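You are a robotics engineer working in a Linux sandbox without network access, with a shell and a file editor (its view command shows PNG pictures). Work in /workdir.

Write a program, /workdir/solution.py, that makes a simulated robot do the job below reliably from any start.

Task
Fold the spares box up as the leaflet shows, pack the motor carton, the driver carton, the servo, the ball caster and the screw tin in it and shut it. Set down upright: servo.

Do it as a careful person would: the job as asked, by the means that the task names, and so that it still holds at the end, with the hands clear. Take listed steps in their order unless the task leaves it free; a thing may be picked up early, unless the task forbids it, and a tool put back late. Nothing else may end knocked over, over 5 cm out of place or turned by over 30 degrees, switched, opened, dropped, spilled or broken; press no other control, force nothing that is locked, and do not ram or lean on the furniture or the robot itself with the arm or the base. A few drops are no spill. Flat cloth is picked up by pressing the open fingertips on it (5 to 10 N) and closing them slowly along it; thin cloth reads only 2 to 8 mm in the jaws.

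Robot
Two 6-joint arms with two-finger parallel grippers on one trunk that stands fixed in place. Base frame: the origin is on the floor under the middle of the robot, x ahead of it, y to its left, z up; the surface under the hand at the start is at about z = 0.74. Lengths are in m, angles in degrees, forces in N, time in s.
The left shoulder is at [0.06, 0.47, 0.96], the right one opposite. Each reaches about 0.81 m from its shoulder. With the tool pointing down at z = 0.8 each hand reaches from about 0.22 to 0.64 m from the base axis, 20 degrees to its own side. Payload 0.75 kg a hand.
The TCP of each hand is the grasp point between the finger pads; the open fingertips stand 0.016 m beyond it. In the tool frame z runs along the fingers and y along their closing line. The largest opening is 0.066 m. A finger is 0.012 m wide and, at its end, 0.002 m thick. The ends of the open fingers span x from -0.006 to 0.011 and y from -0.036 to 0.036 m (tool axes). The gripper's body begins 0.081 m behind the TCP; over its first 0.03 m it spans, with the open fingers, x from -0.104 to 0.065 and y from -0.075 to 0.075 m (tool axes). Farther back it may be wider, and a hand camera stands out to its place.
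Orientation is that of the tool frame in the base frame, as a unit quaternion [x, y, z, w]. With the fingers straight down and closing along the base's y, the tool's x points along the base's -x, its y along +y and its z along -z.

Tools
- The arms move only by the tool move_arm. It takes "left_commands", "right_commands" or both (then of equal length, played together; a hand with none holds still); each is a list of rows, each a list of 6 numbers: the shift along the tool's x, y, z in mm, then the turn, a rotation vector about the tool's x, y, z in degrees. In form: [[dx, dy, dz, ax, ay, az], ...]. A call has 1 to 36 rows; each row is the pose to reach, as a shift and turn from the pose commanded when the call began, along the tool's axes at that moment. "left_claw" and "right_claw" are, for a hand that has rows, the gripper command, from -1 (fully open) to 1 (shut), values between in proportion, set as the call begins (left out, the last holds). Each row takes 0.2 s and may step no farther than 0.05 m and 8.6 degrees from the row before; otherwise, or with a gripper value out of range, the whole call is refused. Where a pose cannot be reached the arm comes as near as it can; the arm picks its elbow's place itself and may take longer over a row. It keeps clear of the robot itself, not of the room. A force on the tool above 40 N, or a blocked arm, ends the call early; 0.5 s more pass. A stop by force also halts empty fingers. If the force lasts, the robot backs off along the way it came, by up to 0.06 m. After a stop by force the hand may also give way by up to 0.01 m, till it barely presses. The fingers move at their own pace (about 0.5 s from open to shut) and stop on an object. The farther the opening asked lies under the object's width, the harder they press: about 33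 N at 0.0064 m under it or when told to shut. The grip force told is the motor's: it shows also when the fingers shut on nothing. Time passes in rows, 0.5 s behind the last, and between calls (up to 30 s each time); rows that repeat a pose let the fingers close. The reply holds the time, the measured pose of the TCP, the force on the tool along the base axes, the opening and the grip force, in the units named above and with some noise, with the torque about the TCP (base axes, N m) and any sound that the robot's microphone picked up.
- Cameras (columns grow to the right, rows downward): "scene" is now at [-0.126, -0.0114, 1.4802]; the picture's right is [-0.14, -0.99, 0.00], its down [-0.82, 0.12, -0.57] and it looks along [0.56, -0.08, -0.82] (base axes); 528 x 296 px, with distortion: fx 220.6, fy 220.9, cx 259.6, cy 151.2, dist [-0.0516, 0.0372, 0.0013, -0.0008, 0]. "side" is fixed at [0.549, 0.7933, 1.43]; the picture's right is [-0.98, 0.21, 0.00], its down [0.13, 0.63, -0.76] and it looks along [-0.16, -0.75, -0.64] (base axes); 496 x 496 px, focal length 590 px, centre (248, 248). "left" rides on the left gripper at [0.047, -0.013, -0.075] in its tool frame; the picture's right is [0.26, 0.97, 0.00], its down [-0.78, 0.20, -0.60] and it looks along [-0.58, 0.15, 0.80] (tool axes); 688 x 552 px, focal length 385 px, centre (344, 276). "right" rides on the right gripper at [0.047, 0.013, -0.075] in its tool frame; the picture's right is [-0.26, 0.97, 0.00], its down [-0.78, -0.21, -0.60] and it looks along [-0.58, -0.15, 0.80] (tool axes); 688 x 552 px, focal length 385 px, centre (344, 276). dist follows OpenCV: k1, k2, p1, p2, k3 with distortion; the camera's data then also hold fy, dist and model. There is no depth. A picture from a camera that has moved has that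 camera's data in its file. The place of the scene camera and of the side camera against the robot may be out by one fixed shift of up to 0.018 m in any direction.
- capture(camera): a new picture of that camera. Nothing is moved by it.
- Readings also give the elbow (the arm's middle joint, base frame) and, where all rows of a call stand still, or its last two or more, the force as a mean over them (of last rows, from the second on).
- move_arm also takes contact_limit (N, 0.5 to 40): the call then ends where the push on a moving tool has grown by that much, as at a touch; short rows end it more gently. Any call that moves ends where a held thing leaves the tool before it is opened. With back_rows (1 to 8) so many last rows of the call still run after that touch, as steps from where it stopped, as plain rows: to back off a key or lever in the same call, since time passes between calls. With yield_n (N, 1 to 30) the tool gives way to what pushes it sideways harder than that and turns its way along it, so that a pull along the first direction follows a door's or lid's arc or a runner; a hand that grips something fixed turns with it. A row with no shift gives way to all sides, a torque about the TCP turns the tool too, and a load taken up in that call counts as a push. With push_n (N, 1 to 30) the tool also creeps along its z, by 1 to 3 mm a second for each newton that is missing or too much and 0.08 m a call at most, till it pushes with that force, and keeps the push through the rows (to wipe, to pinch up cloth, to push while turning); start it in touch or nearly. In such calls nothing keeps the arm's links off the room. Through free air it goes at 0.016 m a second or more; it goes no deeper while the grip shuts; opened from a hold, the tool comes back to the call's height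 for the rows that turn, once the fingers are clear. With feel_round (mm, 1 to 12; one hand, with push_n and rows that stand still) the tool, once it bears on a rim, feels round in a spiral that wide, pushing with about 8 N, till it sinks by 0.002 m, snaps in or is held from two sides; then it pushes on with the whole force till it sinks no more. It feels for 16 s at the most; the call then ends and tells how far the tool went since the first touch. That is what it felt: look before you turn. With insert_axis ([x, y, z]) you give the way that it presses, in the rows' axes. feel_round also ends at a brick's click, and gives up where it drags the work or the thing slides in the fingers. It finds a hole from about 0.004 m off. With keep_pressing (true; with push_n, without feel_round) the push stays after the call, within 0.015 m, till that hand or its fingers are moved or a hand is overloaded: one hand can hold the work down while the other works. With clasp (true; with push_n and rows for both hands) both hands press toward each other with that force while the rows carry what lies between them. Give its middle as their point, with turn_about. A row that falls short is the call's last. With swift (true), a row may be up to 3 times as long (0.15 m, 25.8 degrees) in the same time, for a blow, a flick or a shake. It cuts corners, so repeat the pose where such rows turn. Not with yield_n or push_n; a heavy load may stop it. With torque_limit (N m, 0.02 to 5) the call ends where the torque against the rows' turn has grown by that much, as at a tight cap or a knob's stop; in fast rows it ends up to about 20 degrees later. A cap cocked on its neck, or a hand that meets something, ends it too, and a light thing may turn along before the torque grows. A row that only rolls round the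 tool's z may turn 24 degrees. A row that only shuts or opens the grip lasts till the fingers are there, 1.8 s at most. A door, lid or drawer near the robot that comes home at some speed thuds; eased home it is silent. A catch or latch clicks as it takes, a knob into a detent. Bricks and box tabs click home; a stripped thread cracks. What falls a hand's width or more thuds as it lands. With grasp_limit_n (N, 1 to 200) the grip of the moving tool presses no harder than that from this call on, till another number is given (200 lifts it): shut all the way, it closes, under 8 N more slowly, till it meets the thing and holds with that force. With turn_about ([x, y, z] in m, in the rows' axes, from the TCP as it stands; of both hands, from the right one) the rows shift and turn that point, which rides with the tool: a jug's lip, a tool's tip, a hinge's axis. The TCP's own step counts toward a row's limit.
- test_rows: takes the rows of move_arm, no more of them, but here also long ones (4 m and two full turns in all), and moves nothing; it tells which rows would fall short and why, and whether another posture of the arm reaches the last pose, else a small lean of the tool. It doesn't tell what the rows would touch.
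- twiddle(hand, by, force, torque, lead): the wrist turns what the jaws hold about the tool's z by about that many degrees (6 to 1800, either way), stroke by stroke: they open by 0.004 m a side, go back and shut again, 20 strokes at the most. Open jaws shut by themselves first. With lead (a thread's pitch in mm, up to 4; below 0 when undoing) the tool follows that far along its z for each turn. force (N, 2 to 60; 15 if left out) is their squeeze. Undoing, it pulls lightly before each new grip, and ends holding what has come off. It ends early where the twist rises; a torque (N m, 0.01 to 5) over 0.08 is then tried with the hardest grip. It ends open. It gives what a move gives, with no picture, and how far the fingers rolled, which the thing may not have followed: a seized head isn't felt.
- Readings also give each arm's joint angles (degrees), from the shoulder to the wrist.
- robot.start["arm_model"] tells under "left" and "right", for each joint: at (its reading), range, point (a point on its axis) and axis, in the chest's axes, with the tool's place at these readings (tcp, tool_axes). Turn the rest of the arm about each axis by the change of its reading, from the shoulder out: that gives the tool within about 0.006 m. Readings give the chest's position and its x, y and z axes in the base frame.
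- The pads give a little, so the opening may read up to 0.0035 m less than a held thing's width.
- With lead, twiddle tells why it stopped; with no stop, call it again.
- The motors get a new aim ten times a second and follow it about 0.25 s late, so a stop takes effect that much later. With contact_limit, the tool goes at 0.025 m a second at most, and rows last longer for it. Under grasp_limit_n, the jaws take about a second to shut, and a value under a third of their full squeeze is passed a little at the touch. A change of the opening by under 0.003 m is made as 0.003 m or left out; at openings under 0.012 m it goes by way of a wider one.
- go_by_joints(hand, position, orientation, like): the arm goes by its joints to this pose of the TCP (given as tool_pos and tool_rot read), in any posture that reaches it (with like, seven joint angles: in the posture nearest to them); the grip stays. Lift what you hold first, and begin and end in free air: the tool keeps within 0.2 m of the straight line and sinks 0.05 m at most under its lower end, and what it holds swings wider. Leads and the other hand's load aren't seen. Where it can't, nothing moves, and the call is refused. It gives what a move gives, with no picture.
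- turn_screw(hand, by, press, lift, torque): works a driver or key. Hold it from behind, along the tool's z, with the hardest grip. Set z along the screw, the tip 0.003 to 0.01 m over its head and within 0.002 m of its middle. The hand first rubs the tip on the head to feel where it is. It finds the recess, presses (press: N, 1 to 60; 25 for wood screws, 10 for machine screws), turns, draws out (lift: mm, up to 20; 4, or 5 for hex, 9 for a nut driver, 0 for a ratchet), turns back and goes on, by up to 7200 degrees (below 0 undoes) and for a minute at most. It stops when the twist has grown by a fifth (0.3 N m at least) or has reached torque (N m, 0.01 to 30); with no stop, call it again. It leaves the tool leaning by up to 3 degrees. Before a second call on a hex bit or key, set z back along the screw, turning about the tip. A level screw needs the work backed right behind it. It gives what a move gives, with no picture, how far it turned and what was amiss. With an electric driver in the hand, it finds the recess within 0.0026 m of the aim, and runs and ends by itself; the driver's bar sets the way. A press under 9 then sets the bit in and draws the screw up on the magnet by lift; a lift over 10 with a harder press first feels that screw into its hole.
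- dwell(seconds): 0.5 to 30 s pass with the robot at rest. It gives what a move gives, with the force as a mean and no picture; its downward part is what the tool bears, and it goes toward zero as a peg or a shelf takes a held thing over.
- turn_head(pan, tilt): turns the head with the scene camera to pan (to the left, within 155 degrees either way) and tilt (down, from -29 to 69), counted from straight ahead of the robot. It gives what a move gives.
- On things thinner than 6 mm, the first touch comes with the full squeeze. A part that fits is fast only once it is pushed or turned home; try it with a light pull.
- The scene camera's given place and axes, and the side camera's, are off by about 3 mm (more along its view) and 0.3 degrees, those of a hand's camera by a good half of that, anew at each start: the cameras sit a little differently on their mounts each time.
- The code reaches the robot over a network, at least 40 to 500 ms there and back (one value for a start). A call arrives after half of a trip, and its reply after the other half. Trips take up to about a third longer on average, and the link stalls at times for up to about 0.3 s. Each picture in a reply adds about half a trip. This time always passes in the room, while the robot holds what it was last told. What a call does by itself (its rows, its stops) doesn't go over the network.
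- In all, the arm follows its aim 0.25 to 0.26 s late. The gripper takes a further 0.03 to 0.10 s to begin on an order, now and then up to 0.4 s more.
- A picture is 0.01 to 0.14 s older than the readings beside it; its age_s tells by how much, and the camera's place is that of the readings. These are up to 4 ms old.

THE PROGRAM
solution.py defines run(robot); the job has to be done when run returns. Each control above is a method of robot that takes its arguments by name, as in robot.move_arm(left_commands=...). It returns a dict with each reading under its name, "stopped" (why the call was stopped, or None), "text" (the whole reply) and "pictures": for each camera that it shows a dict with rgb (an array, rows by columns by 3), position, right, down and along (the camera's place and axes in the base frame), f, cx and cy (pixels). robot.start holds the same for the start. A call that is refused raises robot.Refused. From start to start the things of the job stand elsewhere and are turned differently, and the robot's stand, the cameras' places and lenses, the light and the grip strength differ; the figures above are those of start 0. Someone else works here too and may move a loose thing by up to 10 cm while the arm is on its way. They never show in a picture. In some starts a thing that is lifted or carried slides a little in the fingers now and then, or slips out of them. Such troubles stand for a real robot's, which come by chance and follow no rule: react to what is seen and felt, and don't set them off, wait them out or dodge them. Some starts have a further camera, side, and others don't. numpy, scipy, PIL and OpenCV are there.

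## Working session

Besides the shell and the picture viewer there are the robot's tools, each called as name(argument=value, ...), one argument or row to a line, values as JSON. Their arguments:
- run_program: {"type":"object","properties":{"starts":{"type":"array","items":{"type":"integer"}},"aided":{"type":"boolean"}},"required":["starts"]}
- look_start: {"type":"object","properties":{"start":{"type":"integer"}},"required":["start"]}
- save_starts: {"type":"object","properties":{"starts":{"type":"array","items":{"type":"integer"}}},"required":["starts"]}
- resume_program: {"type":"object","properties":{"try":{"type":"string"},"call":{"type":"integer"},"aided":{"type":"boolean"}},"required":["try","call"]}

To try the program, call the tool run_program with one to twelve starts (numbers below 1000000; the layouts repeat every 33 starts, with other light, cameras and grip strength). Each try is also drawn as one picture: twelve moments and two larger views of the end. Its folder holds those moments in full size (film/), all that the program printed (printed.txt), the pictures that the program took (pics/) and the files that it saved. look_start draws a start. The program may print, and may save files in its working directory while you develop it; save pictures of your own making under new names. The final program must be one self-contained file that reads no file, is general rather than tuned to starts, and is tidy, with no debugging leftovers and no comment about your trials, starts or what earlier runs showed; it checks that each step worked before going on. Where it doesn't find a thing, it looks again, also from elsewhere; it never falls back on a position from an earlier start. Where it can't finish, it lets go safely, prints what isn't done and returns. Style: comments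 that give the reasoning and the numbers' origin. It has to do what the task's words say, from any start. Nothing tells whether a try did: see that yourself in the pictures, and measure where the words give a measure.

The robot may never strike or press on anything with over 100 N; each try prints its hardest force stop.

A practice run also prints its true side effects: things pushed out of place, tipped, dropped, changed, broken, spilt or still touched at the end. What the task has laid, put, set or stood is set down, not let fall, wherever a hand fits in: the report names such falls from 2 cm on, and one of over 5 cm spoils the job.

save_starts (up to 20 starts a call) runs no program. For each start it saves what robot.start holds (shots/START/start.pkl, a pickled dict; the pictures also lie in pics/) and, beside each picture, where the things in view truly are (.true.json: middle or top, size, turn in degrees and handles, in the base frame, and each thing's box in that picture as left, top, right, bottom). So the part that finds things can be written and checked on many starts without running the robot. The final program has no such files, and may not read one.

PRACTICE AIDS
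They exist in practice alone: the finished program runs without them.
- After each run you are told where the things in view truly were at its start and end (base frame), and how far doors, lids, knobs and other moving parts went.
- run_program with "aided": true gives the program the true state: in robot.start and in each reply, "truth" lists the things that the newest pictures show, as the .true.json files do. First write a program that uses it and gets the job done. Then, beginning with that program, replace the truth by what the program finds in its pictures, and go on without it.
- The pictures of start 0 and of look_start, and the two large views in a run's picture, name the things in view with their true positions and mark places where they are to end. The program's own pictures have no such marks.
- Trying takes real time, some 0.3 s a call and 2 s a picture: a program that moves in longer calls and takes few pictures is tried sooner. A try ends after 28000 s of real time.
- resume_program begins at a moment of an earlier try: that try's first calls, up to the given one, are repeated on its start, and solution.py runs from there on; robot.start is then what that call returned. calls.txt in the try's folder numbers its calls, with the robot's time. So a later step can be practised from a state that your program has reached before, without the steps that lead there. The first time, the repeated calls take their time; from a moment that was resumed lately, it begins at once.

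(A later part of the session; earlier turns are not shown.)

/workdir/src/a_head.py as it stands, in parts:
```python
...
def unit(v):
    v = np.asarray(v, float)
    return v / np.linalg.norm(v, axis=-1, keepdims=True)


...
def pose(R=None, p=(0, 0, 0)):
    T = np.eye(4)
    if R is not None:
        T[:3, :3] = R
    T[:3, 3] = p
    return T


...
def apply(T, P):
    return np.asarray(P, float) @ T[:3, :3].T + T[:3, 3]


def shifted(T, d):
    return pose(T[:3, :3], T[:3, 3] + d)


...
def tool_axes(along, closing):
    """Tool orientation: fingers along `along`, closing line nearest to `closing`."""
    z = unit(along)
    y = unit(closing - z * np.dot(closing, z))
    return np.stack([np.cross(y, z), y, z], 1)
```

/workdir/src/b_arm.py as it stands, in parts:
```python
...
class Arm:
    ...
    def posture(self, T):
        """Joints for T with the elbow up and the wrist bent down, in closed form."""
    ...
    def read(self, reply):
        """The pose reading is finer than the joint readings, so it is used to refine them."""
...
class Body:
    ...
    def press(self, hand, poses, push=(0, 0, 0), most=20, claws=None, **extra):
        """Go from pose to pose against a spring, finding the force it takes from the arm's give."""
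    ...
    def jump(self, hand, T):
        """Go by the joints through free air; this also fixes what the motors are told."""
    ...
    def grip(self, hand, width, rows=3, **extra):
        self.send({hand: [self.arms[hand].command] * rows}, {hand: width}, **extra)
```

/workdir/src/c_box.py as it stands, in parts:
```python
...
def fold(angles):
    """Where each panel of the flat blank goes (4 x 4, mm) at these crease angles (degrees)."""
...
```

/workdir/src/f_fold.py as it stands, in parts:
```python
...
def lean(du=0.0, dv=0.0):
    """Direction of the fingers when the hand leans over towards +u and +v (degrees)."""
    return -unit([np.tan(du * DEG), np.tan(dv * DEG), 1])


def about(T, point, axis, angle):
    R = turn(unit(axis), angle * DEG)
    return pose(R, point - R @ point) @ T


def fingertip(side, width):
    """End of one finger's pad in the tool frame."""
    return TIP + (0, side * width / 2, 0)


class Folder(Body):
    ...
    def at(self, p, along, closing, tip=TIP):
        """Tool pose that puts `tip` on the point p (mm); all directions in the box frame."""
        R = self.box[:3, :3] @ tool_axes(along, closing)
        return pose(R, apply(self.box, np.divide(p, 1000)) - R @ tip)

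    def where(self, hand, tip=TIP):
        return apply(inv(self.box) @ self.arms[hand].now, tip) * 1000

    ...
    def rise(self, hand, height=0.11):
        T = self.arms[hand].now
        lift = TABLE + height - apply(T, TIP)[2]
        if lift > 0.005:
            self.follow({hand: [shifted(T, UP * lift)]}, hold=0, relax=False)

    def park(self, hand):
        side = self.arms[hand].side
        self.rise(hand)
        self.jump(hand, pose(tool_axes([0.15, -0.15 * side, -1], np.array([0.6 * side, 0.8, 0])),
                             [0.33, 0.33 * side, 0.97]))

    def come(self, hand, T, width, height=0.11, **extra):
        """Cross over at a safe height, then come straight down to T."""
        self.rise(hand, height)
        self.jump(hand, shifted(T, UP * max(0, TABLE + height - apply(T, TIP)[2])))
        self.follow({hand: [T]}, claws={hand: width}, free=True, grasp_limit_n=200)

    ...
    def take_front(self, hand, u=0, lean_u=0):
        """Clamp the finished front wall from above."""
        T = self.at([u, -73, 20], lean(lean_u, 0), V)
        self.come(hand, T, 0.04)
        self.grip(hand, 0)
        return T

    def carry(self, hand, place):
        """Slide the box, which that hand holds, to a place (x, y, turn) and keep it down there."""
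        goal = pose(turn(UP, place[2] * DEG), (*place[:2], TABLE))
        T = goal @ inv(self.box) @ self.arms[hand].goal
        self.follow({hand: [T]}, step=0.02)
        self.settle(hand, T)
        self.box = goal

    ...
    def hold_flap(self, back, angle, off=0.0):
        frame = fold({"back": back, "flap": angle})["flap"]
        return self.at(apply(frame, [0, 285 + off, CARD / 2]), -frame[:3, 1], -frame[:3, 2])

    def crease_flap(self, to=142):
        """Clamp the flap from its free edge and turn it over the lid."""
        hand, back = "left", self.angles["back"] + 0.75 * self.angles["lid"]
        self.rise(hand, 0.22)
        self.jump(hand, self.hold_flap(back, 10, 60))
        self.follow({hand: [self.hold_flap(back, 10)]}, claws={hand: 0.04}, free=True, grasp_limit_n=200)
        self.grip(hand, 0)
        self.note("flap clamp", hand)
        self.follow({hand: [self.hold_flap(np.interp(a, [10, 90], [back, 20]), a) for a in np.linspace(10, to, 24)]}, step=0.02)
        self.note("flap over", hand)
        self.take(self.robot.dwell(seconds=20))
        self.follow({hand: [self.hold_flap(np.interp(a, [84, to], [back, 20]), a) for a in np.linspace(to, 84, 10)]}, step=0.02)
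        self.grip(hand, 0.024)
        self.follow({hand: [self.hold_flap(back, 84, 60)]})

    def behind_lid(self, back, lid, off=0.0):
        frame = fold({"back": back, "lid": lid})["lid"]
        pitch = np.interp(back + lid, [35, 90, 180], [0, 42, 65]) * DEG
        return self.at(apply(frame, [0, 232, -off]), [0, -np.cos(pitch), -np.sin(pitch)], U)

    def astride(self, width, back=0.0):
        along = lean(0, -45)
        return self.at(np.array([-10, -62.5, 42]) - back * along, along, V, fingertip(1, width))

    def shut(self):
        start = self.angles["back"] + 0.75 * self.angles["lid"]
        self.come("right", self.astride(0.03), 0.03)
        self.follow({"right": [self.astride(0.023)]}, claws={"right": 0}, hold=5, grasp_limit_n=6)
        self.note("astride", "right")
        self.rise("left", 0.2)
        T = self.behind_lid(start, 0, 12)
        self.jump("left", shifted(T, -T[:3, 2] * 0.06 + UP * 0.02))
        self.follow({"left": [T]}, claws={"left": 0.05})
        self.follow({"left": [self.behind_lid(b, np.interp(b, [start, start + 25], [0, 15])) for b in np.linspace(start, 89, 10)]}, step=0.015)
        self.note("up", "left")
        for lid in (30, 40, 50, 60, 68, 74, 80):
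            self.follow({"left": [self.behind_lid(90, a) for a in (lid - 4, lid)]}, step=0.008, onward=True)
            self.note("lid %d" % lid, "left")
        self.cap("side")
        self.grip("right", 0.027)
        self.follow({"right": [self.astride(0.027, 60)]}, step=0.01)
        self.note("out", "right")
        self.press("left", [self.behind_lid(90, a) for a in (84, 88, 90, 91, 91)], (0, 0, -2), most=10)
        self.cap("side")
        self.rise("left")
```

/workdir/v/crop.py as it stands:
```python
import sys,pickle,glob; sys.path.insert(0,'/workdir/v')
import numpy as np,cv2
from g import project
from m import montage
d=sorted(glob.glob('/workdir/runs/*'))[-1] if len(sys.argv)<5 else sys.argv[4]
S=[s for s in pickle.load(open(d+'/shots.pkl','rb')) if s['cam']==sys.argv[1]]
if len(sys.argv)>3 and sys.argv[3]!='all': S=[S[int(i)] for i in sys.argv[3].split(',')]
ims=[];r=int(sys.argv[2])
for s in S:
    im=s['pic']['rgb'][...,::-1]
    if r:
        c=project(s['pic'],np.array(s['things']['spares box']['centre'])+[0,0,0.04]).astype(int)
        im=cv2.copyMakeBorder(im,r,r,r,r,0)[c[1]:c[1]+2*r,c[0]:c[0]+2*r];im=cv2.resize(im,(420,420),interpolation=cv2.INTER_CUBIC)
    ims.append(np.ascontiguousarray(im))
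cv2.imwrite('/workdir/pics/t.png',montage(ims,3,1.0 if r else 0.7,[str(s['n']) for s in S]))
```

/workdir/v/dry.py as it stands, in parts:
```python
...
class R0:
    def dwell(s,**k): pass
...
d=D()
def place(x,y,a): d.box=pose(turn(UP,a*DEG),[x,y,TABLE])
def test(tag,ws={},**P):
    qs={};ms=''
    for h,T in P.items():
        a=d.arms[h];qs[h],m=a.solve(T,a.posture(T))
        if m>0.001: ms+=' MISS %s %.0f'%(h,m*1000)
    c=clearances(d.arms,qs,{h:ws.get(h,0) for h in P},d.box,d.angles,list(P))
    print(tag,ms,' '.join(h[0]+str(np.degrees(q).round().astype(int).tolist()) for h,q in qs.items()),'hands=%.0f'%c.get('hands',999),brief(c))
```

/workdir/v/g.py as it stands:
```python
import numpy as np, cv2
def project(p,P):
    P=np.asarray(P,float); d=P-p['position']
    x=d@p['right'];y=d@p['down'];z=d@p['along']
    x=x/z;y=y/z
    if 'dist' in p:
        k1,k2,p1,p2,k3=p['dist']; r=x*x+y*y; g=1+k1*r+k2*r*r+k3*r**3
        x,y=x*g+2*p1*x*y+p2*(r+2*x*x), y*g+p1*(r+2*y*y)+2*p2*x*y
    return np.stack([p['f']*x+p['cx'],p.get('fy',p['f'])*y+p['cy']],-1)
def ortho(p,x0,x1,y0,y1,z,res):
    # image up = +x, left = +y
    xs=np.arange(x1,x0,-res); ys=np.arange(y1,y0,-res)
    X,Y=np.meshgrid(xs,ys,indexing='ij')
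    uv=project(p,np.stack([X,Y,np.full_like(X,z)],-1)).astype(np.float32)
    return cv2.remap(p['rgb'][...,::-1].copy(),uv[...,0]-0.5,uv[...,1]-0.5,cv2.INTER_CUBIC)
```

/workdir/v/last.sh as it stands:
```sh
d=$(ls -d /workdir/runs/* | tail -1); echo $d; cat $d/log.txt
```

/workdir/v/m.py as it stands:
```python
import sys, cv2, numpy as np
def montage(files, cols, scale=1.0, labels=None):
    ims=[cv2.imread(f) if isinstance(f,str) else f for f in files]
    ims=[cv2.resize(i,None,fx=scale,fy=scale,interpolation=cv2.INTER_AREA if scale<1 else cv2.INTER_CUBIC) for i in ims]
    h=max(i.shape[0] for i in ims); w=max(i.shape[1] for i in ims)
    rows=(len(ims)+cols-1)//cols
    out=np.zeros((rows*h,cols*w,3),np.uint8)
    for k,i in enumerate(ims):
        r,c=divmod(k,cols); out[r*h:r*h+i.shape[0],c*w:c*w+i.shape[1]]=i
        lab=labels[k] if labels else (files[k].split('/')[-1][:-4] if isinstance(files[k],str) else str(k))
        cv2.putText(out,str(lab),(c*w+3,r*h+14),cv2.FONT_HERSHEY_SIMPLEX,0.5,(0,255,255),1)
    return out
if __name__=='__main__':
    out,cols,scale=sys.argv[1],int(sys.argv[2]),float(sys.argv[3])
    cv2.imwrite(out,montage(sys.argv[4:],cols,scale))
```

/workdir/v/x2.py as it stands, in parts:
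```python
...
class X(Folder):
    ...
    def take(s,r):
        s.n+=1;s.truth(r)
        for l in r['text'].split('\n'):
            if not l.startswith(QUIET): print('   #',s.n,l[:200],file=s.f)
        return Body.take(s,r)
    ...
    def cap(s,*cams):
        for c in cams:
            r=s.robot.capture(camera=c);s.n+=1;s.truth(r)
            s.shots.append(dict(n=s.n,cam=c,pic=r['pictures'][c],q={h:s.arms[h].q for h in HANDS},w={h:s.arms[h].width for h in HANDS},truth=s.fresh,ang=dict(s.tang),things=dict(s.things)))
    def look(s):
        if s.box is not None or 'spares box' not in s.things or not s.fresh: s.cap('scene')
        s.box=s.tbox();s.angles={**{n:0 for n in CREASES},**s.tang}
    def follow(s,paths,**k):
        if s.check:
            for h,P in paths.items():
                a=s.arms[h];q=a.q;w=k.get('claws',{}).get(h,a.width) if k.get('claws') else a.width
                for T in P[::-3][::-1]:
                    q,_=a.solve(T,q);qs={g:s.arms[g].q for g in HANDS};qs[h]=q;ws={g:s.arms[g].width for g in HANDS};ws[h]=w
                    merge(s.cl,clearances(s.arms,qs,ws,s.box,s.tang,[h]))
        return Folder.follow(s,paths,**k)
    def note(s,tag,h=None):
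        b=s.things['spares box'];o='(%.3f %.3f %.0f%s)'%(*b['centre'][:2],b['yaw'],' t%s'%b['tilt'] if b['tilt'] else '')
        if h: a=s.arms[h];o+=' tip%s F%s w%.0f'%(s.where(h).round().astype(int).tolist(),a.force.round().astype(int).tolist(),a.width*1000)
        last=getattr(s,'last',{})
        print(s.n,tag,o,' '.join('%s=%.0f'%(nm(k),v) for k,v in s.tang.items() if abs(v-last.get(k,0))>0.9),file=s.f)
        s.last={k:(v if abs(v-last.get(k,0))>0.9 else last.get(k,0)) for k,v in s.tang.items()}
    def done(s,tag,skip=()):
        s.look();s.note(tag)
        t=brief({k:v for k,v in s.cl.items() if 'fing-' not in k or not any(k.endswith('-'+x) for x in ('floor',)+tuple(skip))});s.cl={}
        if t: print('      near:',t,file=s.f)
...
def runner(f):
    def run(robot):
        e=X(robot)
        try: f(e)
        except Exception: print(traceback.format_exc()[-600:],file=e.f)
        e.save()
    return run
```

```bash
cd /workdir && python3 - <<'EOF'
s=open('src/f_fold.py').read()
i=s.index('    def shut(self):')
s=s[:i]+'''    def shut(self):
        start = self.angles["back"] + 0.75 * self.angles["lid"]
        self.rise("left", 0.2)
        T = self.behind_lid(start, 0, 12)
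        self.jump("left", shifted(T, -T[:3, 2] * 0.06 + UP * 0.02))
        self.follow({"left": [T]}, claws={"left": 0.05})
        self.follow({"left": [self.behind_lid(b, np.interp(b, [start, start + 25], [0, 15])) for b in np.linspace(start, 90, 10)]}, step=0.015)
        self.note("up", "left")
        self.grip("right", 0.026)
        self.follow({"right": [self.astride(0.026)]}, step=0.01)
        self.note("astride", "right")
        for lid in (30, 40, 50, 60, 68, 74, 80):
            if not self.follow({"left": [self.behind_lid(90, a) for a in (lid - 4, lid)]}, step=0.008, onward=True):
                return
            self.note("lid %d" % lid, "left")
            if np.linalg.norm(apply(self.arms["left"].now, TIP) - apply(self.arms["left"].goal, TIP)) > 0.014:
                self.cap("side")
                return
        self.cap("side")
        self.follow({"right": [self.astride(0.026, 60)]}, step=0.01)
        self.note("out", "right")
        self.press("left", [self.behind_lid(90, a) for a in (84, 88, 90, 91, 91)], (0, 0, -2), most=10)
        self.cap("side")
        self.rise("left")
'''
open('src/f_fold.py','w').write(s)
EOF
cat > solution.py <<'EOF'
import sys; sys.path.insert(0,'/workdir/v')
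from x2 import *
CH=('front','rim','inner')
SL={'motor carton':(51,10),'servo':(3,-20),'ball caster':(3,39),'driver carton':(-47,-20),'screw tin':(-47,38)}
def pack(e,name):
    t=e.things[name];c=np.array(t['centre']);a=t['yaw']*DEG;L=np.array([np.cos(a),np.sin(a),0]);w=t['size'][1]
    arm=e.arms['right']
    if name=='screw tin': L=unit((c-arm.shoulder)*[1,1,0])
    if L@(c-arm.shoulder)<0: L=-L
    I=pose(np.stack([np.cross(L,UP),L,UP],1),[*c[:2],TABLE])
    R=tool_axes(lean(0,-15),-U);G=pose(R,np.array([0,2,0.006*1000])/1000-R@TIP)
    if arm.posture(I@G)[5]>150*DEG or arm.posture(I@G)[5]<-150*DEG: R=tool_axes(lean(0,-15),U);G=pose(R,np.array([0,2,6])/1000-R@TIP)
    e.come('right',I@G,min(OPEN,w+0.022));e.follow({'right':[I@G]},claws={'right':0},hold=6,grasp_limit_n=14);e.note('got '+name,'right')
    e.rise('right');T=e.box@pose(None,[*np.divide(SL[name],1000),0.0035])@G
    e.follow({'right':[shifted(T,UP*0.1)]},step=0.04);e.follow({'right':[shifted(T,UP*0.01)]},step=0.02);e.follow({'right':[T]},step=0.005,hold=2)
    e.grip('right',w+0.009,grasp_limit_n=200);e.rise('right');e.note('put '+name,'right')
def job(e):
    e.tang.update(back=37);e.tang['wing',1]=86;e.look();e.note('start');e.take_front('right');e.carry('right',(0.38,0.06,-6));e.grip('right',0.04);e.park('right');e.look()
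    e.crease_flap();e.park('left');e.done('flap',CH);e.cap('side')
    e.take_front('right');e.carry('right',(0.36,0.0,0));e.grip('right',0.04);e.park('right');e.look()
    st=json.load(open('/workdir/shots/15/pics/000_scene.true.json'))
    for t in st['things']:
        if t['name'] in SL: e.things[t['name']]=t
    for n in SL: pack(e,n)
    e.park('right');e.done('packed',CH);e.cap('side')
    e.take_front('right');e.carry('right',(0.38,0.05,-6))
    e.shut();e.done('shut',CH);e.park('right');e.park('left');e.take(e.robot.dwell(seconds=20));e.done('end');e.cap('side')
import json
run=runner(job)
EOF
```

```text
(no output)
```

resume_program(
  try="039_start15",
  call=345,
  aided=true,
)

```text
start 15: the program ran to its end; ended at 1115 s after 116 calls; force stops 0; side effects: none; picture: runs/041_start15/film.png
truly, at the start (base frame, m): spares box middle [0.398, 0.004, 0.741], turned 11.0 degrees; motor carton middle [0.591, -0.226, 0.755], turned -20.0 degrees; spares box inside top [0.398, 0.006, 0.743], turned 11.0 degrees; driver carton middle [0.447, -0.222, 0.749], turned -128.0 degrees; servo middle [0.388, -0.228, 0.755], turned -94.0 degrees; ball caster middle [0.555, -0.151, 0.751], turned -4.0 degrees; screw tin middle [0.309, -0.207, 0.75], turned -152.0 degrees; spares box back wall middle [0.38, 0.102, 0.741], turned to -0.0 degrees (shut 90.0, open 0.0); spares box left side middle [0.286, -0.017, 0.741], turned to 0.0 degrees (shut 90.0, open 0.0); spares box left back ear middle [0.268, 0.08, 0.741], turned to 0.0 degrees (shut 90.0, open 0.0); spares box front wall middle [0.417, -0.093, 0.741], turned to -0.0 degrees (shut 90.0, open 0.0); spares box right side middle [0.511, 0.026, 0.741], turned to 0.0 degrees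 (shut 90.0, open 0.0); spares box left front ear middle [0.305, -0.117, 0.741], turned to -0.0 degrees (shut 90.0, open 0.0); spares box lid middle [0.363, 0.194, 0.741], turned to 0.0 degrees (shut 90.0, open 0.0); spares box right back ear middle [0.492, 0.123, 0.741], turned to 0.0 degrees (shut 90.0, open 0.0); spares box wall top middle [0.422, -0.119, 0.741], turned to -0.0 degrees (shut 90.0, open 0.0)
truly, at the end (base frame, m): spares box middle [0.381, 0.041, 0.741], turned -6.0 degrees; motor carton middle [0.433, 0.046, 0.758], turned 84.0 degrees; spares box inside top [0.382, 0.042, 0.743], turned -6.0 degrees; driver carton middle [0.333, 0.024, 0.752], turned -97.0 degrees; servo middle [0.383, 0.022, 0.758], turned -96.0 degrees; ball caster middle [0.389, 0.082, 0.754], turned 83.0 degrees; screw tin middle [0.34, 0.083, 0.753], turned -115.0 degrees; red plug middle [0.281, -0.33, 0.746], turned -90.0 degrees; orange plug middle [0.281, -0.375, 0.746], turned -90.0 degrees; red lead middle [0.405, -0.332, 0.743]; orange lead middle [0.405, -0.377, 0.743]; spares box lid middle [0.39, 0.126, 0.846], turned to 54.1 degrees (shut 90.0, open 0.0); yellow plug middle [0.281, -0.42, 0.746], turned -90.0 degrees; spares box left lid wing middle [0.301, 0.118, 0.844], turned to 87.4 degrees (shut 90.0, open 0.0); spares box lid flap middle [0.387, 0.089, 0.911], turned to 84.5 degrees (shut 90.0, open 0.0); yellow lead middle [0.405, -0.422, 0.743]
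truly, parts that move: spares box back wall turns from 90 (shut) to 0 (open) degrees: -0 at the start, -0 to 90.5 on the way, 83.2 at the end; spares box left side turns from 90 (shut) to 0 (open) degrees: 0 at the start, 0 to 89.6 on the way, 89.6 at the end; spares box left back ear turns from 90 (shut) to 0 (open) degrees: 0 at the start, 0 to 89.1 on the way, 89.1 at the end; spares box front wall turns from 90 (shut) to 0 (open) degrees: -0 at the start, -0 to 89.7 on the way, 89.5 at the end; spares box right side turns from 90 (shut) to 0 (open) degrees: 0 at the start, 0 to 89.6 on the way, 89.6 at the end; spares box left front ear turns from 90 (shut) to 0 (open) degrees: -0 at the start, -0 to -0 on the way, -0 at the end; spares box lid turns from 90 (shut) to 0 (open) degrees: 0 at the start, -2.3 to 92.5 on the way, 54.1 at the end; spares box right back ear turns from 90 (shut) to 0 (open) degrees: 0 at the start, 0 to 84.1 on the way, 83.9 at the end
```

```bash
cd /workdir && sh v/last.sh; python3 v/crop.py side 120
```

```text
/workdir/runs/041_start15
   # 0 taken
1 start (0.379 0.060 6) rim=79 inner=100 front=90 flap=-5 fS=89 nS=89 lid=-2 nW=87 fBE=84 back=37 fW=86
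14 flap clamp (0.380 0.061 -6) tip[0, 244, 127] F[-6, -1, 0] w2 flap=9 lid=-0 nBE=84
15 flap over (0.384 0.060 -5 t15) tip[1, 234, 71] F[1, -1, 0] w2 flap=141 lid=1 back=34
21 flap (0.381 0.057 -5) flap=84 lid=-0
      near: r:limdeg=13 l:body-back=2 l:body-lid=0 l:fing-lid=0 l:fing-flap=0 l:body-nBE=13 l:body-fBE=8 l:body-fW=5
36 got motor carton (0.361 0.000 0) tip[231, -227, 3] F[2, 2, 0] w30 rim=80 inner=99
42 put motor carton (0.362 -0.001 0) tip[51, 9, 105] F[-1, 0, -7] w40 
46 got servo (0.362 -0.001 0) tip[27, -226, 5] F[-3, -2, 0] w19 
52 put servo (0.362 -0.001 0) tip[5, -20, 105] F[0, 0, -8] w29 
55 got ball caster (0.362 -0.001 0) tip[195, -150, 5] F[-3, -2, -1] w25 
61 put ball caster (0.362 -0.001 0) tip[4, 38, 104] F[-1, -1, -8] w35 
65 got driver carton (0.362 -0.001 0) tip[94, -220, 7] F[5, 3, -1] w41 
71 put driver carton (0.360 -0.001 0) tip[-45, -20, 106] F[-1, -1, -8] w51 
74 got screw tin (0.360 -0.001 0) tip[-50, -205, 6] F[-2, -2, -3] w41 
80 put screw tin (0.360 -0.001 0) tip[-45, 38, 107] F[-1, -2, -7] w51 
82 packed (0.360 -0.001 0) 
      near: r:leaf=-21 r:limdeg=13
91 up (0.382 0.050 -6) tip[2, 52, 151] F[0, 3, -1] w50 inner=101 lid=16
93 astride (0.381 0.046 -6) tip[-10, -73, 27] F[2, 3, -3] w26 inner=99 lid=14
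94 lid 30 (0.381 0.046 -6) tip[1, 24, 143] F[-2, 2, 0] w50 lid=29
95 lid 40 (0.381 0.046 -6) tip[2, 8, 132] F[0, 1, -1] w50 lid=38
96 lid 50 (0.381 0.046 -6) tip[2, -5, 119] F[-4, 3, -1] w50 lid=48
97 lid 60 (0.381 0.046 -6) tip[1, -16, 104] F[-2, 1, -1] w50 lid=58
98 lid 68 (0.382 0.045 -6) tip[3, -23, 94] F[3, 0, 6] w50 lid=64 back=90
99 lid 74 (0.382 0.045 -6) tip[3, -29, 83] F[1, 0, 3] w50 flap=102 lid=71
100 lid 80 (0.382 0.045 -5) tip[4, -32, 70] F[5, -3, 1] w50 flap=113 lid=79 fW=87
102 out (0.382 0.040 -6) tip[-10, -114, 72] F[0, 2, -2] w26 flap=92 lid=82
103   press [-1.  0. -1.] [ 1.  2. -3.] (0.382 0.040 -6) tip[1, -31, 57] F[-10, 10, 4] w50 flap=89 lid=89
104   press [-1.  0. -0.] [ 1.  1. -1.] (0.382 0.040 -6) tip[0, -32, 51] F[-8, 11, 6] w50 lid=91
105   press [-1. -0. -0.] [0. 0. 0.] (0.382 0.040 -6) tip[0, -33, 48] F[-10, 12, 4] w50 
106   press [-1. -0. -1.] [0. 0. 0.] (0.382 0.040 -6) tip[0, -34, 46] F[4, -2, 7] w50 flap=88 lid=92
107   press [-0. -0. -1.] [-0.  1. -0.] (0.381 0.040 -6) tip[-1, -33, 46] F[-8, 11, 4] w50 
110 shut (0.381 0.041 -6) flap=84 lid=68 back=83 nBE=89
      near: l:limdeg=15 l:fing-lid=0 l:body-flap=4 l:fing-flap=0
115 end (0.381 0.041 -6) lid=54
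```

View /workdir/pics/t.png

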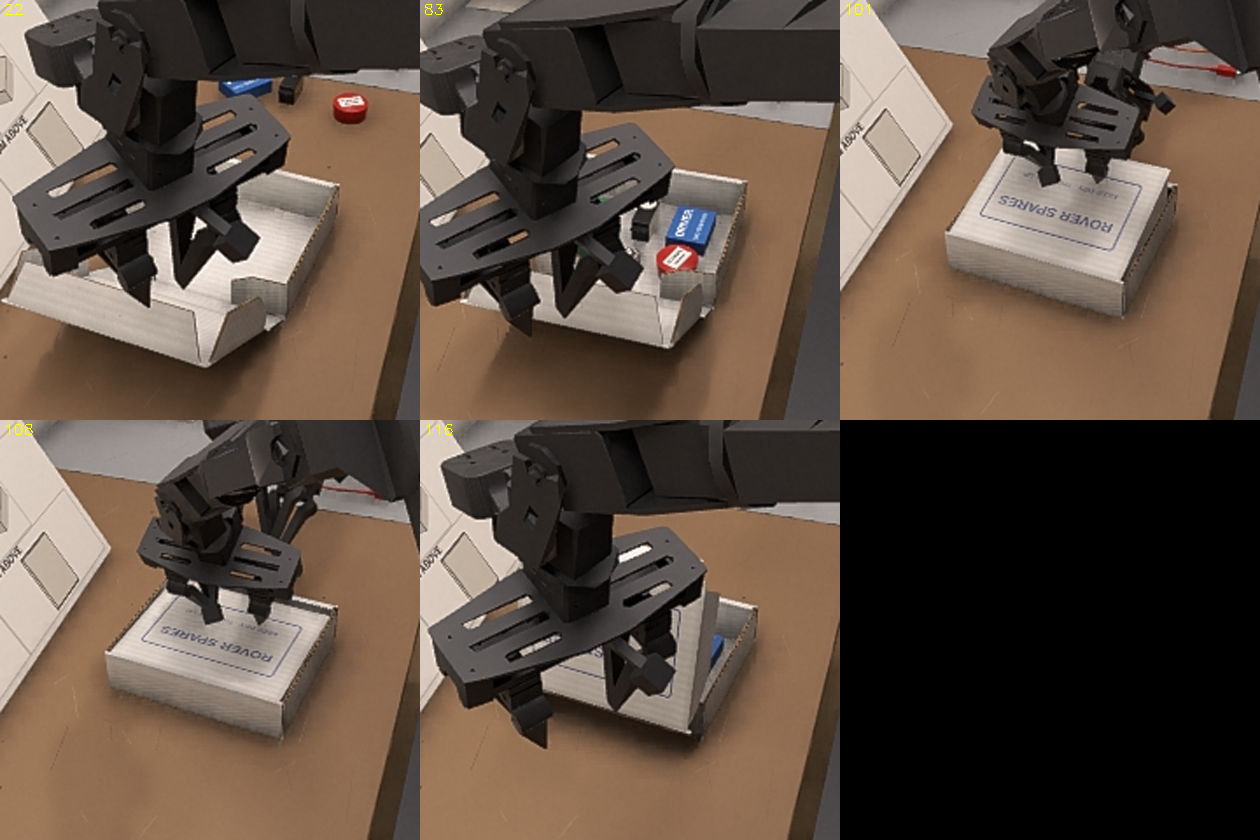

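```bash
cd /workdir
python3 - <<'EOF'
s=open('src/f_fold.py').read()
i=s.index('    def behind_lid(')
s=s[:i]+'''    def behind_lid(self, back, lid, off=0.0):
        frame = fold({"back": back, "lid": lid})["lid"]
        pitch = np.interp(back + lid, [35, 90, 180], [0, 36, 44]) * DEG
        reach = np.interp(back + lid, [50, 100], [232, 205])
        return self.at(apply(frame, [0, reach, -off]), [0, -np.cos(pitch), -np.sin(pitch)], U)

    def astride(self, width, back=0.0):
        along = lean(0, -45)
        return self.at(np.array([0, -62.5, 42]) - back * along, along, V, fingertip(1, width))

    def over_corner(self, lid, flap, width=0.048, back=88):
        """One fingertip on the outside of the flap and the other on top of the lid."""
        frames = fold({"back": back, "lid": lid, "flap": flap})
        outer = apply(frames["flap"], [0, 286, 0])
        _, v, z = apply(inv(frames["lid"]), outer)
        upper = apply(frames["lid"], [0, v - np.sqrt((1000 * width) ** 2 - z ** 2), 0])
        closing = unit(upper - outer)
        return self.at(outer, np.cross(closing, U), closing, fingertip(-1, width))

    def shut(self):
        start = self.angles["back"] + 0.75 * self.angles["lid"]
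        self.rise("left", 0.2)
        T = self.behind_lid(start, 0, 12)
        self.jump("left", shifted(T, -T[:3, 2] * 0.06 + UP * 0.02))
        self.follow({"left": [T]}, claws={"left": 0.06})
        self.follow({"left": [self.behind_lid(b, np.interp(b, [start, start + 25], [0, 12])) for b in np.linspace(start, 88, 10)]}, step=0.015)
        self.note("up", "left")
        self.grip("right", 0.026)
        self.follow({"right": [self.astride(0.026)]}, step=0.01)
        self.note("astride", "right")
        self.follow({"left": [self.behind_lid(90, a) for a in np.linspace(15, 52, 8)]}, step=0.006, onward=True)
        self.note("lid 52", "left")
        self.follow({"right": [self.astride(0.026, 45)]}, step=0.01)
        self.press("left", [self.behind_lid(89, a) for a in (58, 64, 69, 71)], self.box[:3, :3] @ (0, -1, -2), most=6)
        flap = self.angles["flap"]
        T = self.over_corner(72, flap)
        self.follow({"right": [shifted(self.arms["right"].now, UP * 0.045), shifted(T, UP * 0.025)]}, claws={"right": 0.048})
        self.follow({"right": [T]}, step=0.006)
        self.note("corner", "right")
        self.cap("side")
        along = np.array([0, -np.cos(40 * DEG), -np.sin(40 * DEG)])
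        self.follow({"left": [self.at([0, 30, 90], along, U), self.at([0, 90, 70], along, U), self.at([0, 88, 36], along, U)]}, step=0.02)
        self.follow({"left": [self.at([0, 79, 36], along, U)]}, step=0.005, push={"left": self.box[:3, :3] @ (0, -2, 0)})
        self.note("backed", "left")
        push = self.press("right", [self.over_corner(72, a) for a in np.linspace(flap, 104, 7)], (0, 0, -2))
        self.note("pushed", "left")
        self.cap("side")
        push = self.press("right", [self.over_corner(a, 104) for a in (72, 75, 78, 81)], push)
        T = self.arms["right"].goal
        T = about(T, apply(T, fingertip(1, 0.048)), self.box[:3, :3] @ U, -22)
        self.follow({"right": [T]}, step=0.004, onward=True, push={"right": -UP * 3})
        self.note("rolled", "right")
        self.follow({"left": [self.at([0, 110, 70], along, U)]})
        lift = self.where("right", fingertip(1, 0.048))[2] - 45.5
        self.press("right", [shifted(T, -UP * lift / 1000 * k) for k in (0.3, 0.6, 0.9, 1, 1, 1)], (0, 0, -4), most=14)
        self.cap("side")
        self.rise("right")
'''
s=s.replace("def crease_flap(self, to=142)","def crease_flap(self, to=106)").replace("np.interp(a, [10, 90], [back, 20]), a)","back, a)").replace("self.hold_flap(np.interp(a, [84, to], [back, 20]), a) for a in np.linspace(to, 84, 10)","self.hold_flap(back, a) for a in np.linspace(to, 62, 8)").replace("self.hold_flap(back, 84, 60)","self.hold_flap(back, 62, 60)")
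open('src/f_fold.py','w').write(s)
EOF
cat > /tmp/d3.py <<'EOF'
import sys; sys.path.insert(0,'/workdir/v')
from dry import *
TRAY={'front':90,'rim':90,'inner':90,('side',1):89,('side',-1):89,**{('ear',s,-1):90 for s in (1,-1)},**{('ear',s,1):82 for s in (1,-1)},('wing',1):87,('wing',-1):87}
for pl in [(0.38,0.05,-6)]:
    place(*pl);d.angles={**{n:0 for n in CREASES},**TRAY}
    for b,a in ((35,106),):
        d.angles.update(back=b,flap=a);test(' flap %d'%a,left=d.hold_flap(b,a))
    for b,l in ((88,12),):
        d.angles.update(back=b,lid=l,flap=62);test(' lid %d %d'%(b,l),dict(left=.06,right=.01),left=d.behind_lid(b,l),right=d.at([0,-73,20],-Z,V))
    d.angles.update(back=90,lid=52,flap=62);test('52',dict(left=.06,right=.026),left=d.behind_lid(90,52),right=d.astride(0.026))
    along = np.array([0, -np.cos(40 * DEG), -np.sin(40 * DEG)])
    d.angles.update(back=89,lid=71,flap=62);test('71',dict(left=.06,right=.048),left=d.behind_lid(89,71),right=d.over_corner(72,62))
    for l,a in ((72,62),(72,104),(81,104)):
        T=d.over_corner(l,a);print(np.degrees(np.arcsin((d.box[:3,:3].T@T[:3,2])[1])),[apply(inv(d.box)@T,fingertip(k,0.048))*1000 for k in (-1,1)])
        d.angles.update(back=88,lid=l,flap=a);test('tuck',dict(left=.06,right=.048),left=d.at([0,79,36],along,U),right=T)
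    T = about(T, apply(T, fingertip(1, 0.048)), d.box[:3, :3] @ U, -22);print([apply(inv(d.box)@T,fingertip(k,0.048))*1000 for k in (-1,1)]);test('rolled',dict(left=.06,right=.048),left=d.at([0,79,36],along,U),right=T)
EOF
python3 /tmp/d3.py
```

```text
 flap 106  l[49, 40, 80, -35, 98, 50] hands=999 l:fing-flap=0
 lid 88 12  l[28, 24, 110, 73, 50, -120] r[55, 52, 62, 0, 66, 61] hands=53 l:fing-lid=0 r:fing-front=0 r:fing-rim=1 r:fing-inner=0
52  l[36, 30, 103, 72, 43, -114] r[45, 39, 102, 87, 27, -27] hands=88 l:fing-lid=0 r:fing-front=3 r:fing-rim=1 r:fing-inner=1
71  l[38, 34, 101, 72, 41, -114] r[55, 49, 55, 2, 73, 61] hands=3 l:fing-lid=0 r:fing-lid=0 r:fing-flap=0 hands=3
3.757630531052208 [array([ -0.   , -73.19 ,  82.747]), array([ -0.   , -25.293,  85.893])]
tuck  l[28, 36, 111, 80, 46, -135] r[55, 49, 55, 2, 73, 61] hands=62 l:fing-back=0 l:fing-lid=0 r:fing-lid=0 r:fing-flap=0
7.601189905000694 [array([  0.   , -60.267,  74.956]), array([  0.   , -12.689,  81.305])]
tuck  l[28, 36, 111, 80, 46, -135] r[55, 49, 56, 4, 68, 60] hands=58 l:fing-back=0 l:fing-lid=0 r:fing-lid=0 r:fing-flap=0
16.601189905000776 [array([  0.   , -62.989,  52.966]), array([  0.   , -16.989,  66.68 ])]
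tuck  l[28, 36, 111, 80, 46, -135] r[53, 44, 71, 11, 51, 53] hands=81 l:fing-back=0 l:fing-lid=0 r:fing-lid=0 r:fing-flap=0
[array([  0.   , -64.776,  71.196]), array([  0.   , -16.989,  66.68 ])]
rolled  l[28, 36, 111, 80, 46, -135] r[57, 63, 30, -2, 92, 63] hands=38 l:fing-back=0 l:fing-lid=0 r:limdeg=7 r:fing-lid=0 r:fing-flap=1
```

```bash
cd /workdir && sed -i 's/\[0, 36, 44\]/[0, 33, 36]/; s/\[232, 205\]/[232, 195]/' src/f_fold.py && python3 /tmp/d3.py | grep -E '^71|^52|lid 88'; sed -i "s/e.park('right');e.done('packed',CH);e.cap('side')/e.park('right');e.done('packed',CH)/; s/e.park('left');e.done('flap',CH);e.cap('side')/e.park('left');e.done('flap',CH)/" solution.py
```

```text
 lid 88 12  l[27, 26, 111, 79, 52, -127] r[55, 52, 62, 0, 66, 61] hands=56 l:fing-lid=0 r:fing-front=0 r:fing-rim=1 r:fing-inner=0
52  l[34, 32, 106, 82, 47, -126] r[45, 39, 102, 87, 27, -27] hands=93 l:fing-lid=0 r:fing-front=3 r:fing-rim=1 r:fing-inner=1
71  l[35, 35, 105, 84, 46, -128] r[55, 49, 55, 2, 73, 61] hands=19 l:fing-lid=0 r:fing-lid=0 r:fing-flap=0
```

resume_program(
  try="039_start15",
  call=345,
  aided=true,
)

```text
start 15: the program ran to its end; ended at 1139 s after 133 calls; force stops 2, the hardest at 40 N; side effects: none; picture: runs/042_start15/film.png
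truly, at the start (base frame, m): spares box middle [0.398, 0.004, 0.741], turned 11.0 degrees; motor carton middle [0.591, -0.226, 0.755], turned -20.0 degrees; spares box inside top [0.398, 0.006, 0.743], turned 11.0 degrees; driver carton middle [0.447, -0.222, 0.749], turned -128.0 degrees; servo middle [0.388, -0.228, 0.755], turned -94.0 degrees; ball caster middle [0.555, -0.151, 0.751], turned -4.0 degrees; screw tin middle [0.309, -0.207, 0.75], turned -152.0 degrees; spares box back wall middle [0.38, 0.102, 0.741], turned to -0.0 degrees (shut 90.0, open 0.0); spares box left side middle [0.286, -0.017, 0.741], turned to 0.0 degrees (shut 90.0, open 0.0); spares box left back ear middle [0.268, 0.08, 0.741], turned to 0.0 degrees (shut 90.0, open 0.0); spares box front wall middle [0.417, -0.093, 0.741], turned to -0.0 degrees (shut 90.0, open 0.0); spares box right side middle [0.511, 0.026, 0.741], turned to 0.0 degrees (shut 90.0, open 0.0); spares box left front ear middle [0.305, -0.117, 0.741], turned to -0.0 degrees (shut 90.0, open 0.0); spares box lid middle [0.363, 0.194, 0.741], turned to 0.0 degrees (shut 90.0, open 0.0); spares box right back ear middle [0.492, 0.123, 0.741], turned to 0.0 degrees (shut 90.0, open 0.0); spares box wall top middle [0.422, -0.119, 0.741], turned to -0.0 degrees (shut 90.0, open 0.0)
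truly, at the end (base frame, m): spares box middle [0.401, 0.06, 0.741], turned -4.0 degrees; motor carton middle [0.454, 0.064, 0.758], turned 86.0 degrees; spares box inside top [0.401, 0.062, 0.743], turned -4.0 degrees; driver carton middle [0.354, 0.042, 0.752], turned -94.0 degrees; servo middle [0.404, 0.04, 0.758], turned -95.0 degrees; ball caster middle [0.407, 0.101, 0.754], turned 86.0 degrees; screw tin middle [0.359, 0.102, 0.753], turned -112.0 degrees; spares box lid flap middle [0.406, 0.128, 0.924], turned to 63.8 degrees (shut 90.0, open 0.0); spares box left lid wing middle [0.319, 0.144, 0.848], turned to 87.3 degrees (shut 90.0, open 0.0); spares box lid middle [0.408, 0.155, 0.848], turned to 46.2 degrees (shut 90.0, open 0.0); red plug middle [0.281, -0.33, 0.746], turned -90.0 degrees; orange plug middle [0.281, -0.375, 0.746], turned -90.0 degrees; red lead middle [0.405, -0.332, 0.743]; orange lead middle [0.405, -0.377, 0.743]; yellow plug middle [0.281, -0.42, 0.746], turned -90.0 degrees; yellow lead middle [0.405, -0.422, 0.743]
truly, parts that move: spares box back wall turns from 90 (shut) to 0 (open) degrees: -0 at the start, -0 to 90.6 on the way, 54.5 at the end; spares box left side turns from 90 (shut) to 0 (open) degrees: 0 at the start, 0 to 88.8 on the way, 88.8 at the end; spares box left back ear turns from 90 (shut) to 0 (open) degrees: 0 at the start, 0 to 90 on the way, 86.3 at the end; spares box front wall turns from 90 (shut) to 0 (open) degrees: -0 at the start, -0 to 89.7 on the way, 89.3 at the end; spares box right side turns from 90 (shut) to 0 (open) degrees: 0 at the start, 0 to 88.8 on the way, 88.8 at the end; spares box left front ear turns from 90 (shut) to 0 (open) degrees: -0 at the start, -0 to -0 on the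 way, -0 at the end; spares box lid turns from 90 (shut) to 0 (open) degrees: 0 at the start, -2.3 to 81.2 on the way, 46.2 at the end; spares box right back ear turns from 90 (shut) to 0 (open) degrees: 0 at the start, 0 to 90 on the way, 86.3 at the end
stopped: stopped in row 10 (right hand): the force on the tool passed its limit at 40 N (the readings are from after the stop); the commanded pose is now the measured one
stopped: stopped in row 1 (right hand): the force on the tool passed its limit at 40 N (the readings are from after the stop); the commanded pose is now the measured one
```

```bash
cd /workdir && sh v/last.sh | grep -v -E ' (got|put) '; python3 v/crop.py side 100
```

```text
/workdir/runs/042_start15
   # 0 taken
1 start (0.379 0.060 6) rim=79 inner=100 front=90 flap=-5 fS=89 nS=89 lid=-2 nW=87 fBE=84 back=37 fW=86
16 flap clamp (0.380 0.061 -6) tip[0, 245, 125] F[-3, 0, 0] w2 flap=9 lid=-0 back=36 nBE=84
17 flap over (0.382 0.060 -5 t1) tip[1, 215, 123] F[-2, 1, 1] w2 flap=104 lid=2 back=35
23 flap (0.378 0.059 -6) flap=62 lid=-0
      near: r:limdeg=13 l:fing-flap=0
83 packed (0.358 0.000 0) 
      near: r:leaf=-21 r:limdeg=13
93 up (0.379 0.050 -6) tip[2, 69, 119] F[3, 0, 0] w60 lid=10 back=90
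95 astride (0.379 0.047 -6) tip[-1, -74, 28] F[1, -1, -4] w26 lid=7
96 lid 52 (0.379 0.046 -6) tip[2, 21, 93] F[1, 2, -1] w60 lid=50 fBE=90
98   press [-1.  1. -1.] [ 2. -1. -1.] (0.378 0.041 -6) tip[2, 16, 87] F[-8, 8, 7] w60 lid=54
99   press [-2.  1.  0.] [ 1.  0. -1.] (0.378 0.041 -6) tip[1, 13, 81] F[-8, 7, 6] w60 lid=61
100   press [-2.  1. -0.] [1. 1. 0.] (0.378 0.041 -6) tip[1, 11, 76] F[-6, 8, 7] w60 lid=66
101   press [-2.  0. -1.] [1. 1. 1.] (0.378 0.041 -6) tip[1, 10, 74] F[-6, 6, 10] w60 flap=61 lid=68
   # 102 stopped in row 10 (right hand): the force on the tool passed its limit at 40 N (the readings are from after the stop); the commanded pose is now the measured one
103 corner (0.395 0.050 -3) tip[1, -44, 110] F[0, 0, 1] w44 flap=63 lid=69 back=85 nBE=89
106 backed (0.395 0.047 -3) tip[8, 74, 51] F[-3, 6, -3] w60 flap=76 lid=56 back=90 nBE=90
107   press [  2.   3. -13.] [ 2.  4. 26.] (0.395 0.047 -4) tip[2, -45, 110] F[1, 4, 5] w44 
108   press [  3.   5. -17.] [1. 0. 8.] (0.395 0.047 -4) tip[1, -47, 92] F[2, 2, 5] w44 flap=80 lid=65
109   press [  3.   4. -18.] [2. 2. 5.] (0.395 0.047 -4) tip[1, -43, 87] F[-2, -2, 5] w44 flap=93 lid=67
110   press [  3.   5. -19.] [1. 0. 4.] (0.395 0.047 -4) tip[1, -43, 85] F[3, 2, 6] w44 lid=68
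111   press [  3.   6. -19.] [ 1. -3.  1.] (0.395 0.047 -4) tip[1, -44, 81] F[-4, -13, 4] w44 lid=70 back=90
112   press [  3.   7. -19.] [ 1. -2. -1.] (0.395 0.047 -4) tip[1, -41, 78] F[3, 1, 4] w44 flap=103 lid=72
113   press [  4.   7. -18.] [ 0. -2. -0.] (0.395 0.047 -4) tip[1, -39, 78] F[-13, -24, 1] w44 flap=109
113 pushed (0.395 0.047 -4) tip[8, 73, 52] F[-1, 3, -3] w60 
115   press [  4.   8. -18.] [ 1. -1.  0.] (0.395 0.047 -4) tip[1, -37, 78] F[-12, -24, 1] w44 flap=114
116   press [  3.   7. -17.] [ 1. -1. -3.] (0.395 0.047 -4) tip[1, -39, 70] F[16, 18, -3] w44 lid=76
117   press [  3.   7. -17.] [ 1. -1. -1.] (0.395 0.047 -4) tip[1, -40, 65] F[14, 16, -3] w44 flap=113 lid=78 back=89
118   press [  3.   8. -17.] [ 1. -1.  0.] (0.395 0.047 -4) tip[1, -41, 60] F[13, 14, -4] w44 flap=111 lid=81
119 rolled (0.396 0.047 -3) tip[2, -36, 91] F[-15, -26, 0] w45 flap=100 lid=67
121   press [  1.   1. -12.] [ 3.  5. 20.] (0.397 0.053 -4) tip[2, -36, 76] F[8, 11, 11] w44 flap=83 lid=79 back=86
122   press [  1.   1. -14.] [ 4.  7. 33.] (0.398 0.055 -4) tip[3, -33, 75] F[8, 14, 29] w44 inner=98 fBE=89 nBE=89
123   press [  1.   1. -14.] [ 6. 12. 45.] (0.401 0.060 -4) tip[5, -28, 74] F[8, 12, 37] w45 rim=84 inner=95
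   # 124 stopped in row 1 (right hand): the force on the tool passed its limit at 40 N (the readings are from after the stop); the commanded pose is now the measured one
127 shut (0.401 0.060 -4) rim=85 inner=94 flap=64 lid=64 back=82
      near: r:limdeg=2 r:fing-lid=0 r:fing-flap=0 hands=8 l:limdeg=15 l:fing-back=0 l:body-lid=12 l:fing-lid=0 l:body-flap=1 l:fing-flap=0
132 end (0.401 0.060 -4) lid=46 fBE=86 back=54 nBE=86
```

```bash
cd /workdir && sed -i 's/\[0, 33, 36\]/[4, 18, 18]/' src/f_fold.py && python3 /tmp/d3.py | grep -E '^71|^52|lid 88'; sed -n '426,430p' runs/042_start15/calls.txt; cat > solution.py <<'EOF'
import sys; sys.path.insert(0,'/workdir/v')
from x2 import *
CH=('front','rim','inner')
def job(e):
    e.tang.update(back=36,flap=62,lid=0);e.tang['wing',1]=86;e.tang['wing',-1]=87;e.look();e.note('start');e.park('left')
    print(e.reply['text'],file=e.f);print([k for k in e.reply],file=e.f)
    e.take_front('right');e.carry('right',(0.38,0.05,-6))
    e.shut();e.done('shut',CH);e.park('right');e.park('left');e.take(e.robot.dwell(seconds=30));e.done('end');e.cap('side')
run=runner(job)
EOF
```

```text
 lid 88 12  l[23, 33, 113, 94, 65, -144] r[55, 52, 62, 0, 66, 61] hands=58 l:fing-lid=0 r:fing-front=0 r:fing-rim=1 r:fing-inner=0
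52  l[30, 39, 109, 100, 62, -146] r[45, 39, 102, 87, 27, -27] hands=95 l:fing-lid=0 r:fing-front=3 r:fing-rim=1 r:fing-inner=1
71  l[31, 42, 107, 102, 62, -148] r[55, 49, 55, 2, 73, 61] hands=33 l:fing-lid=0 r:fing-lid=0 r:fing-flap=0
426 1041.8 s move_arm
427 1043.8 s go_by_joints
428 1044.1 s capture
429 1046.1 s go_by_joints
430 1048.1 s move_arm
```

resume_program(
  try="042_start15",
  call=428,
  aided=true,
)

```text
start 15: the program ran to its end; ended at 1150 s after 53 calls; force stops 0; side effects: sp servo was dropped, not set down; picture: runs/043_start15/film.png
truly, at the start (base frame, m): spares box middle [0.398, 0.004, 0.741], turned 11.0 degrees; motor carton middle [0.591, -0.226, 0.755], turned -20.0 degrees; spares box inside top [0.398, 0.006, 0.743], turned 11.0 degrees; driver carton middle [0.447, -0.222, 0.749], turned -128.0 degrees; servo middle [0.388, -0.228, 0.755], turned -94.0 degrees; ball caster middle [0.555, -0.151, 0.751], turned -4.0 degrees; screw tin middle [0.309, -0.207, 0.75], turned -152.0 degrees; spares box back wall middle [0.38, 0.102, 0.741], turned to -0.0 degrees (shut 90.0, open 0.0); spares box left side middle [0.286, -0.017, 0.741], turned to 0.0 degrees (shut 90.0, open 0.0); spares box left back ear middle [0.268, 0.08, 0.741], turned to 0.0 degrees (shut 90.0, open 0.0); spares box front wall middle [0.417, -0.093, 0.741], turned to -0.0 degrees (shut 90.0, open 0.0); spares box right side middle [0.511, 0.026, 0.741], turned to 0.0 degrees (shut 90.0, open 0.0); spares box left front ear middle [0.305, -0.117, 0.741], turned to -0.0 degrees (shut 90.0, open 0.0); spares box lid middle [0.363, 0.194, 0.741], turned to 0.0 degrees (shut 90.0, open 0.0); spares box right back ear middle [0.492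, 0.123, 0.741], turned to 0.0 degrees (shut 90.0, open 0.0); spares box wall top middle [0.422, -0.119, 0.741], turned to -0.0 degrees (shut 90.0, open 0.0)
truly, at the end (base frame, m): spares box middle [0.384, 0.115, 0.741], turned -4.0 degrees; motor carton middle [0.436, 0.12, 0.758], turned 87.0 degrees; spares box inside top [0.384, 0.117, 0.743], turned -4.0 degrees; driver carton middle [0.338, 0.097, 0.752], turned -94.0 degrees; servo middle [0.3, -0.117, 0.755], turned 174.0 degrees; ball caster middle [0.389, 0.157, 0.754], turned 86.0 degrees; screw tin middle [0.34, 0.155, 0.753], turned -112.0 degrees; spares box lid flap middle [0.388, 0.174, 0.931], turned to -13.0 degrees (shut 90.0, open 0.0); spares box lid middle [0.39, 0.197, 0.845], turned to 55.6 degrees (shut 90.0, open 0.0); spares box left lid wing middle [0.301, 0.186, 0.843], turned to 87.4 degrees (shut 90.0, open 0.0); red plug middle [0.281, -0.33, 0.746], turned -90.0 degrees; orange plug middle [0.281, -0.375, 0.746], turned -90.0 degrees; red lead middle [0.405, -0.332, 0.743]; orange lead middle [0.405, -0.377, 0.743]; spares box left back ear middle [0.323, 0.194, 0.764], turned to 86.2 degrees (shut 90.0, open 0.0); yellow plug middle [0.281, -0.42, 0.746], turned -90.0 degrees
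truly, parts that move: spares box back wall turns from 90 (shut) to 0 (open) degrees: -0 at the start, -0 to 90.6 on the way, 52.2 at the end; spares box left side turns from 90 (shut) to 0 (open) degrees: 0 at the start, 0 to 89 on the way, 89 at the end; spares box left back ear turns from 90 (shut) to 0 (open) degrees: 0 at the start, 0 to 89.4 on the way, 86.2 at the end; spares box front wall turns from 90 (shut) to 0 (open) degrees: -0 at the start, -0 to 89.7 on the way, 89.5 at the end; spares box right side turns from 90 (shut) to 0 (open) degrees: 0 at the start, 0 to 89.1 on the way, 89 at the end; spares box left front ear turns from 90 (shut) to 0 (open) degrees: -0 at the start, -0 to -0 on the way, -0 at the end; spares box lid turns from 90 (shut) to 0 (open) degrees: 0 at the start, -2.3 to 91.4 on the way, 55.6 at the end; spares box right back ear turns from 90 (shut) to 0 (open) degrees: 0 at the start, 0 to 90.1 on the way, 87.9 at the end
```

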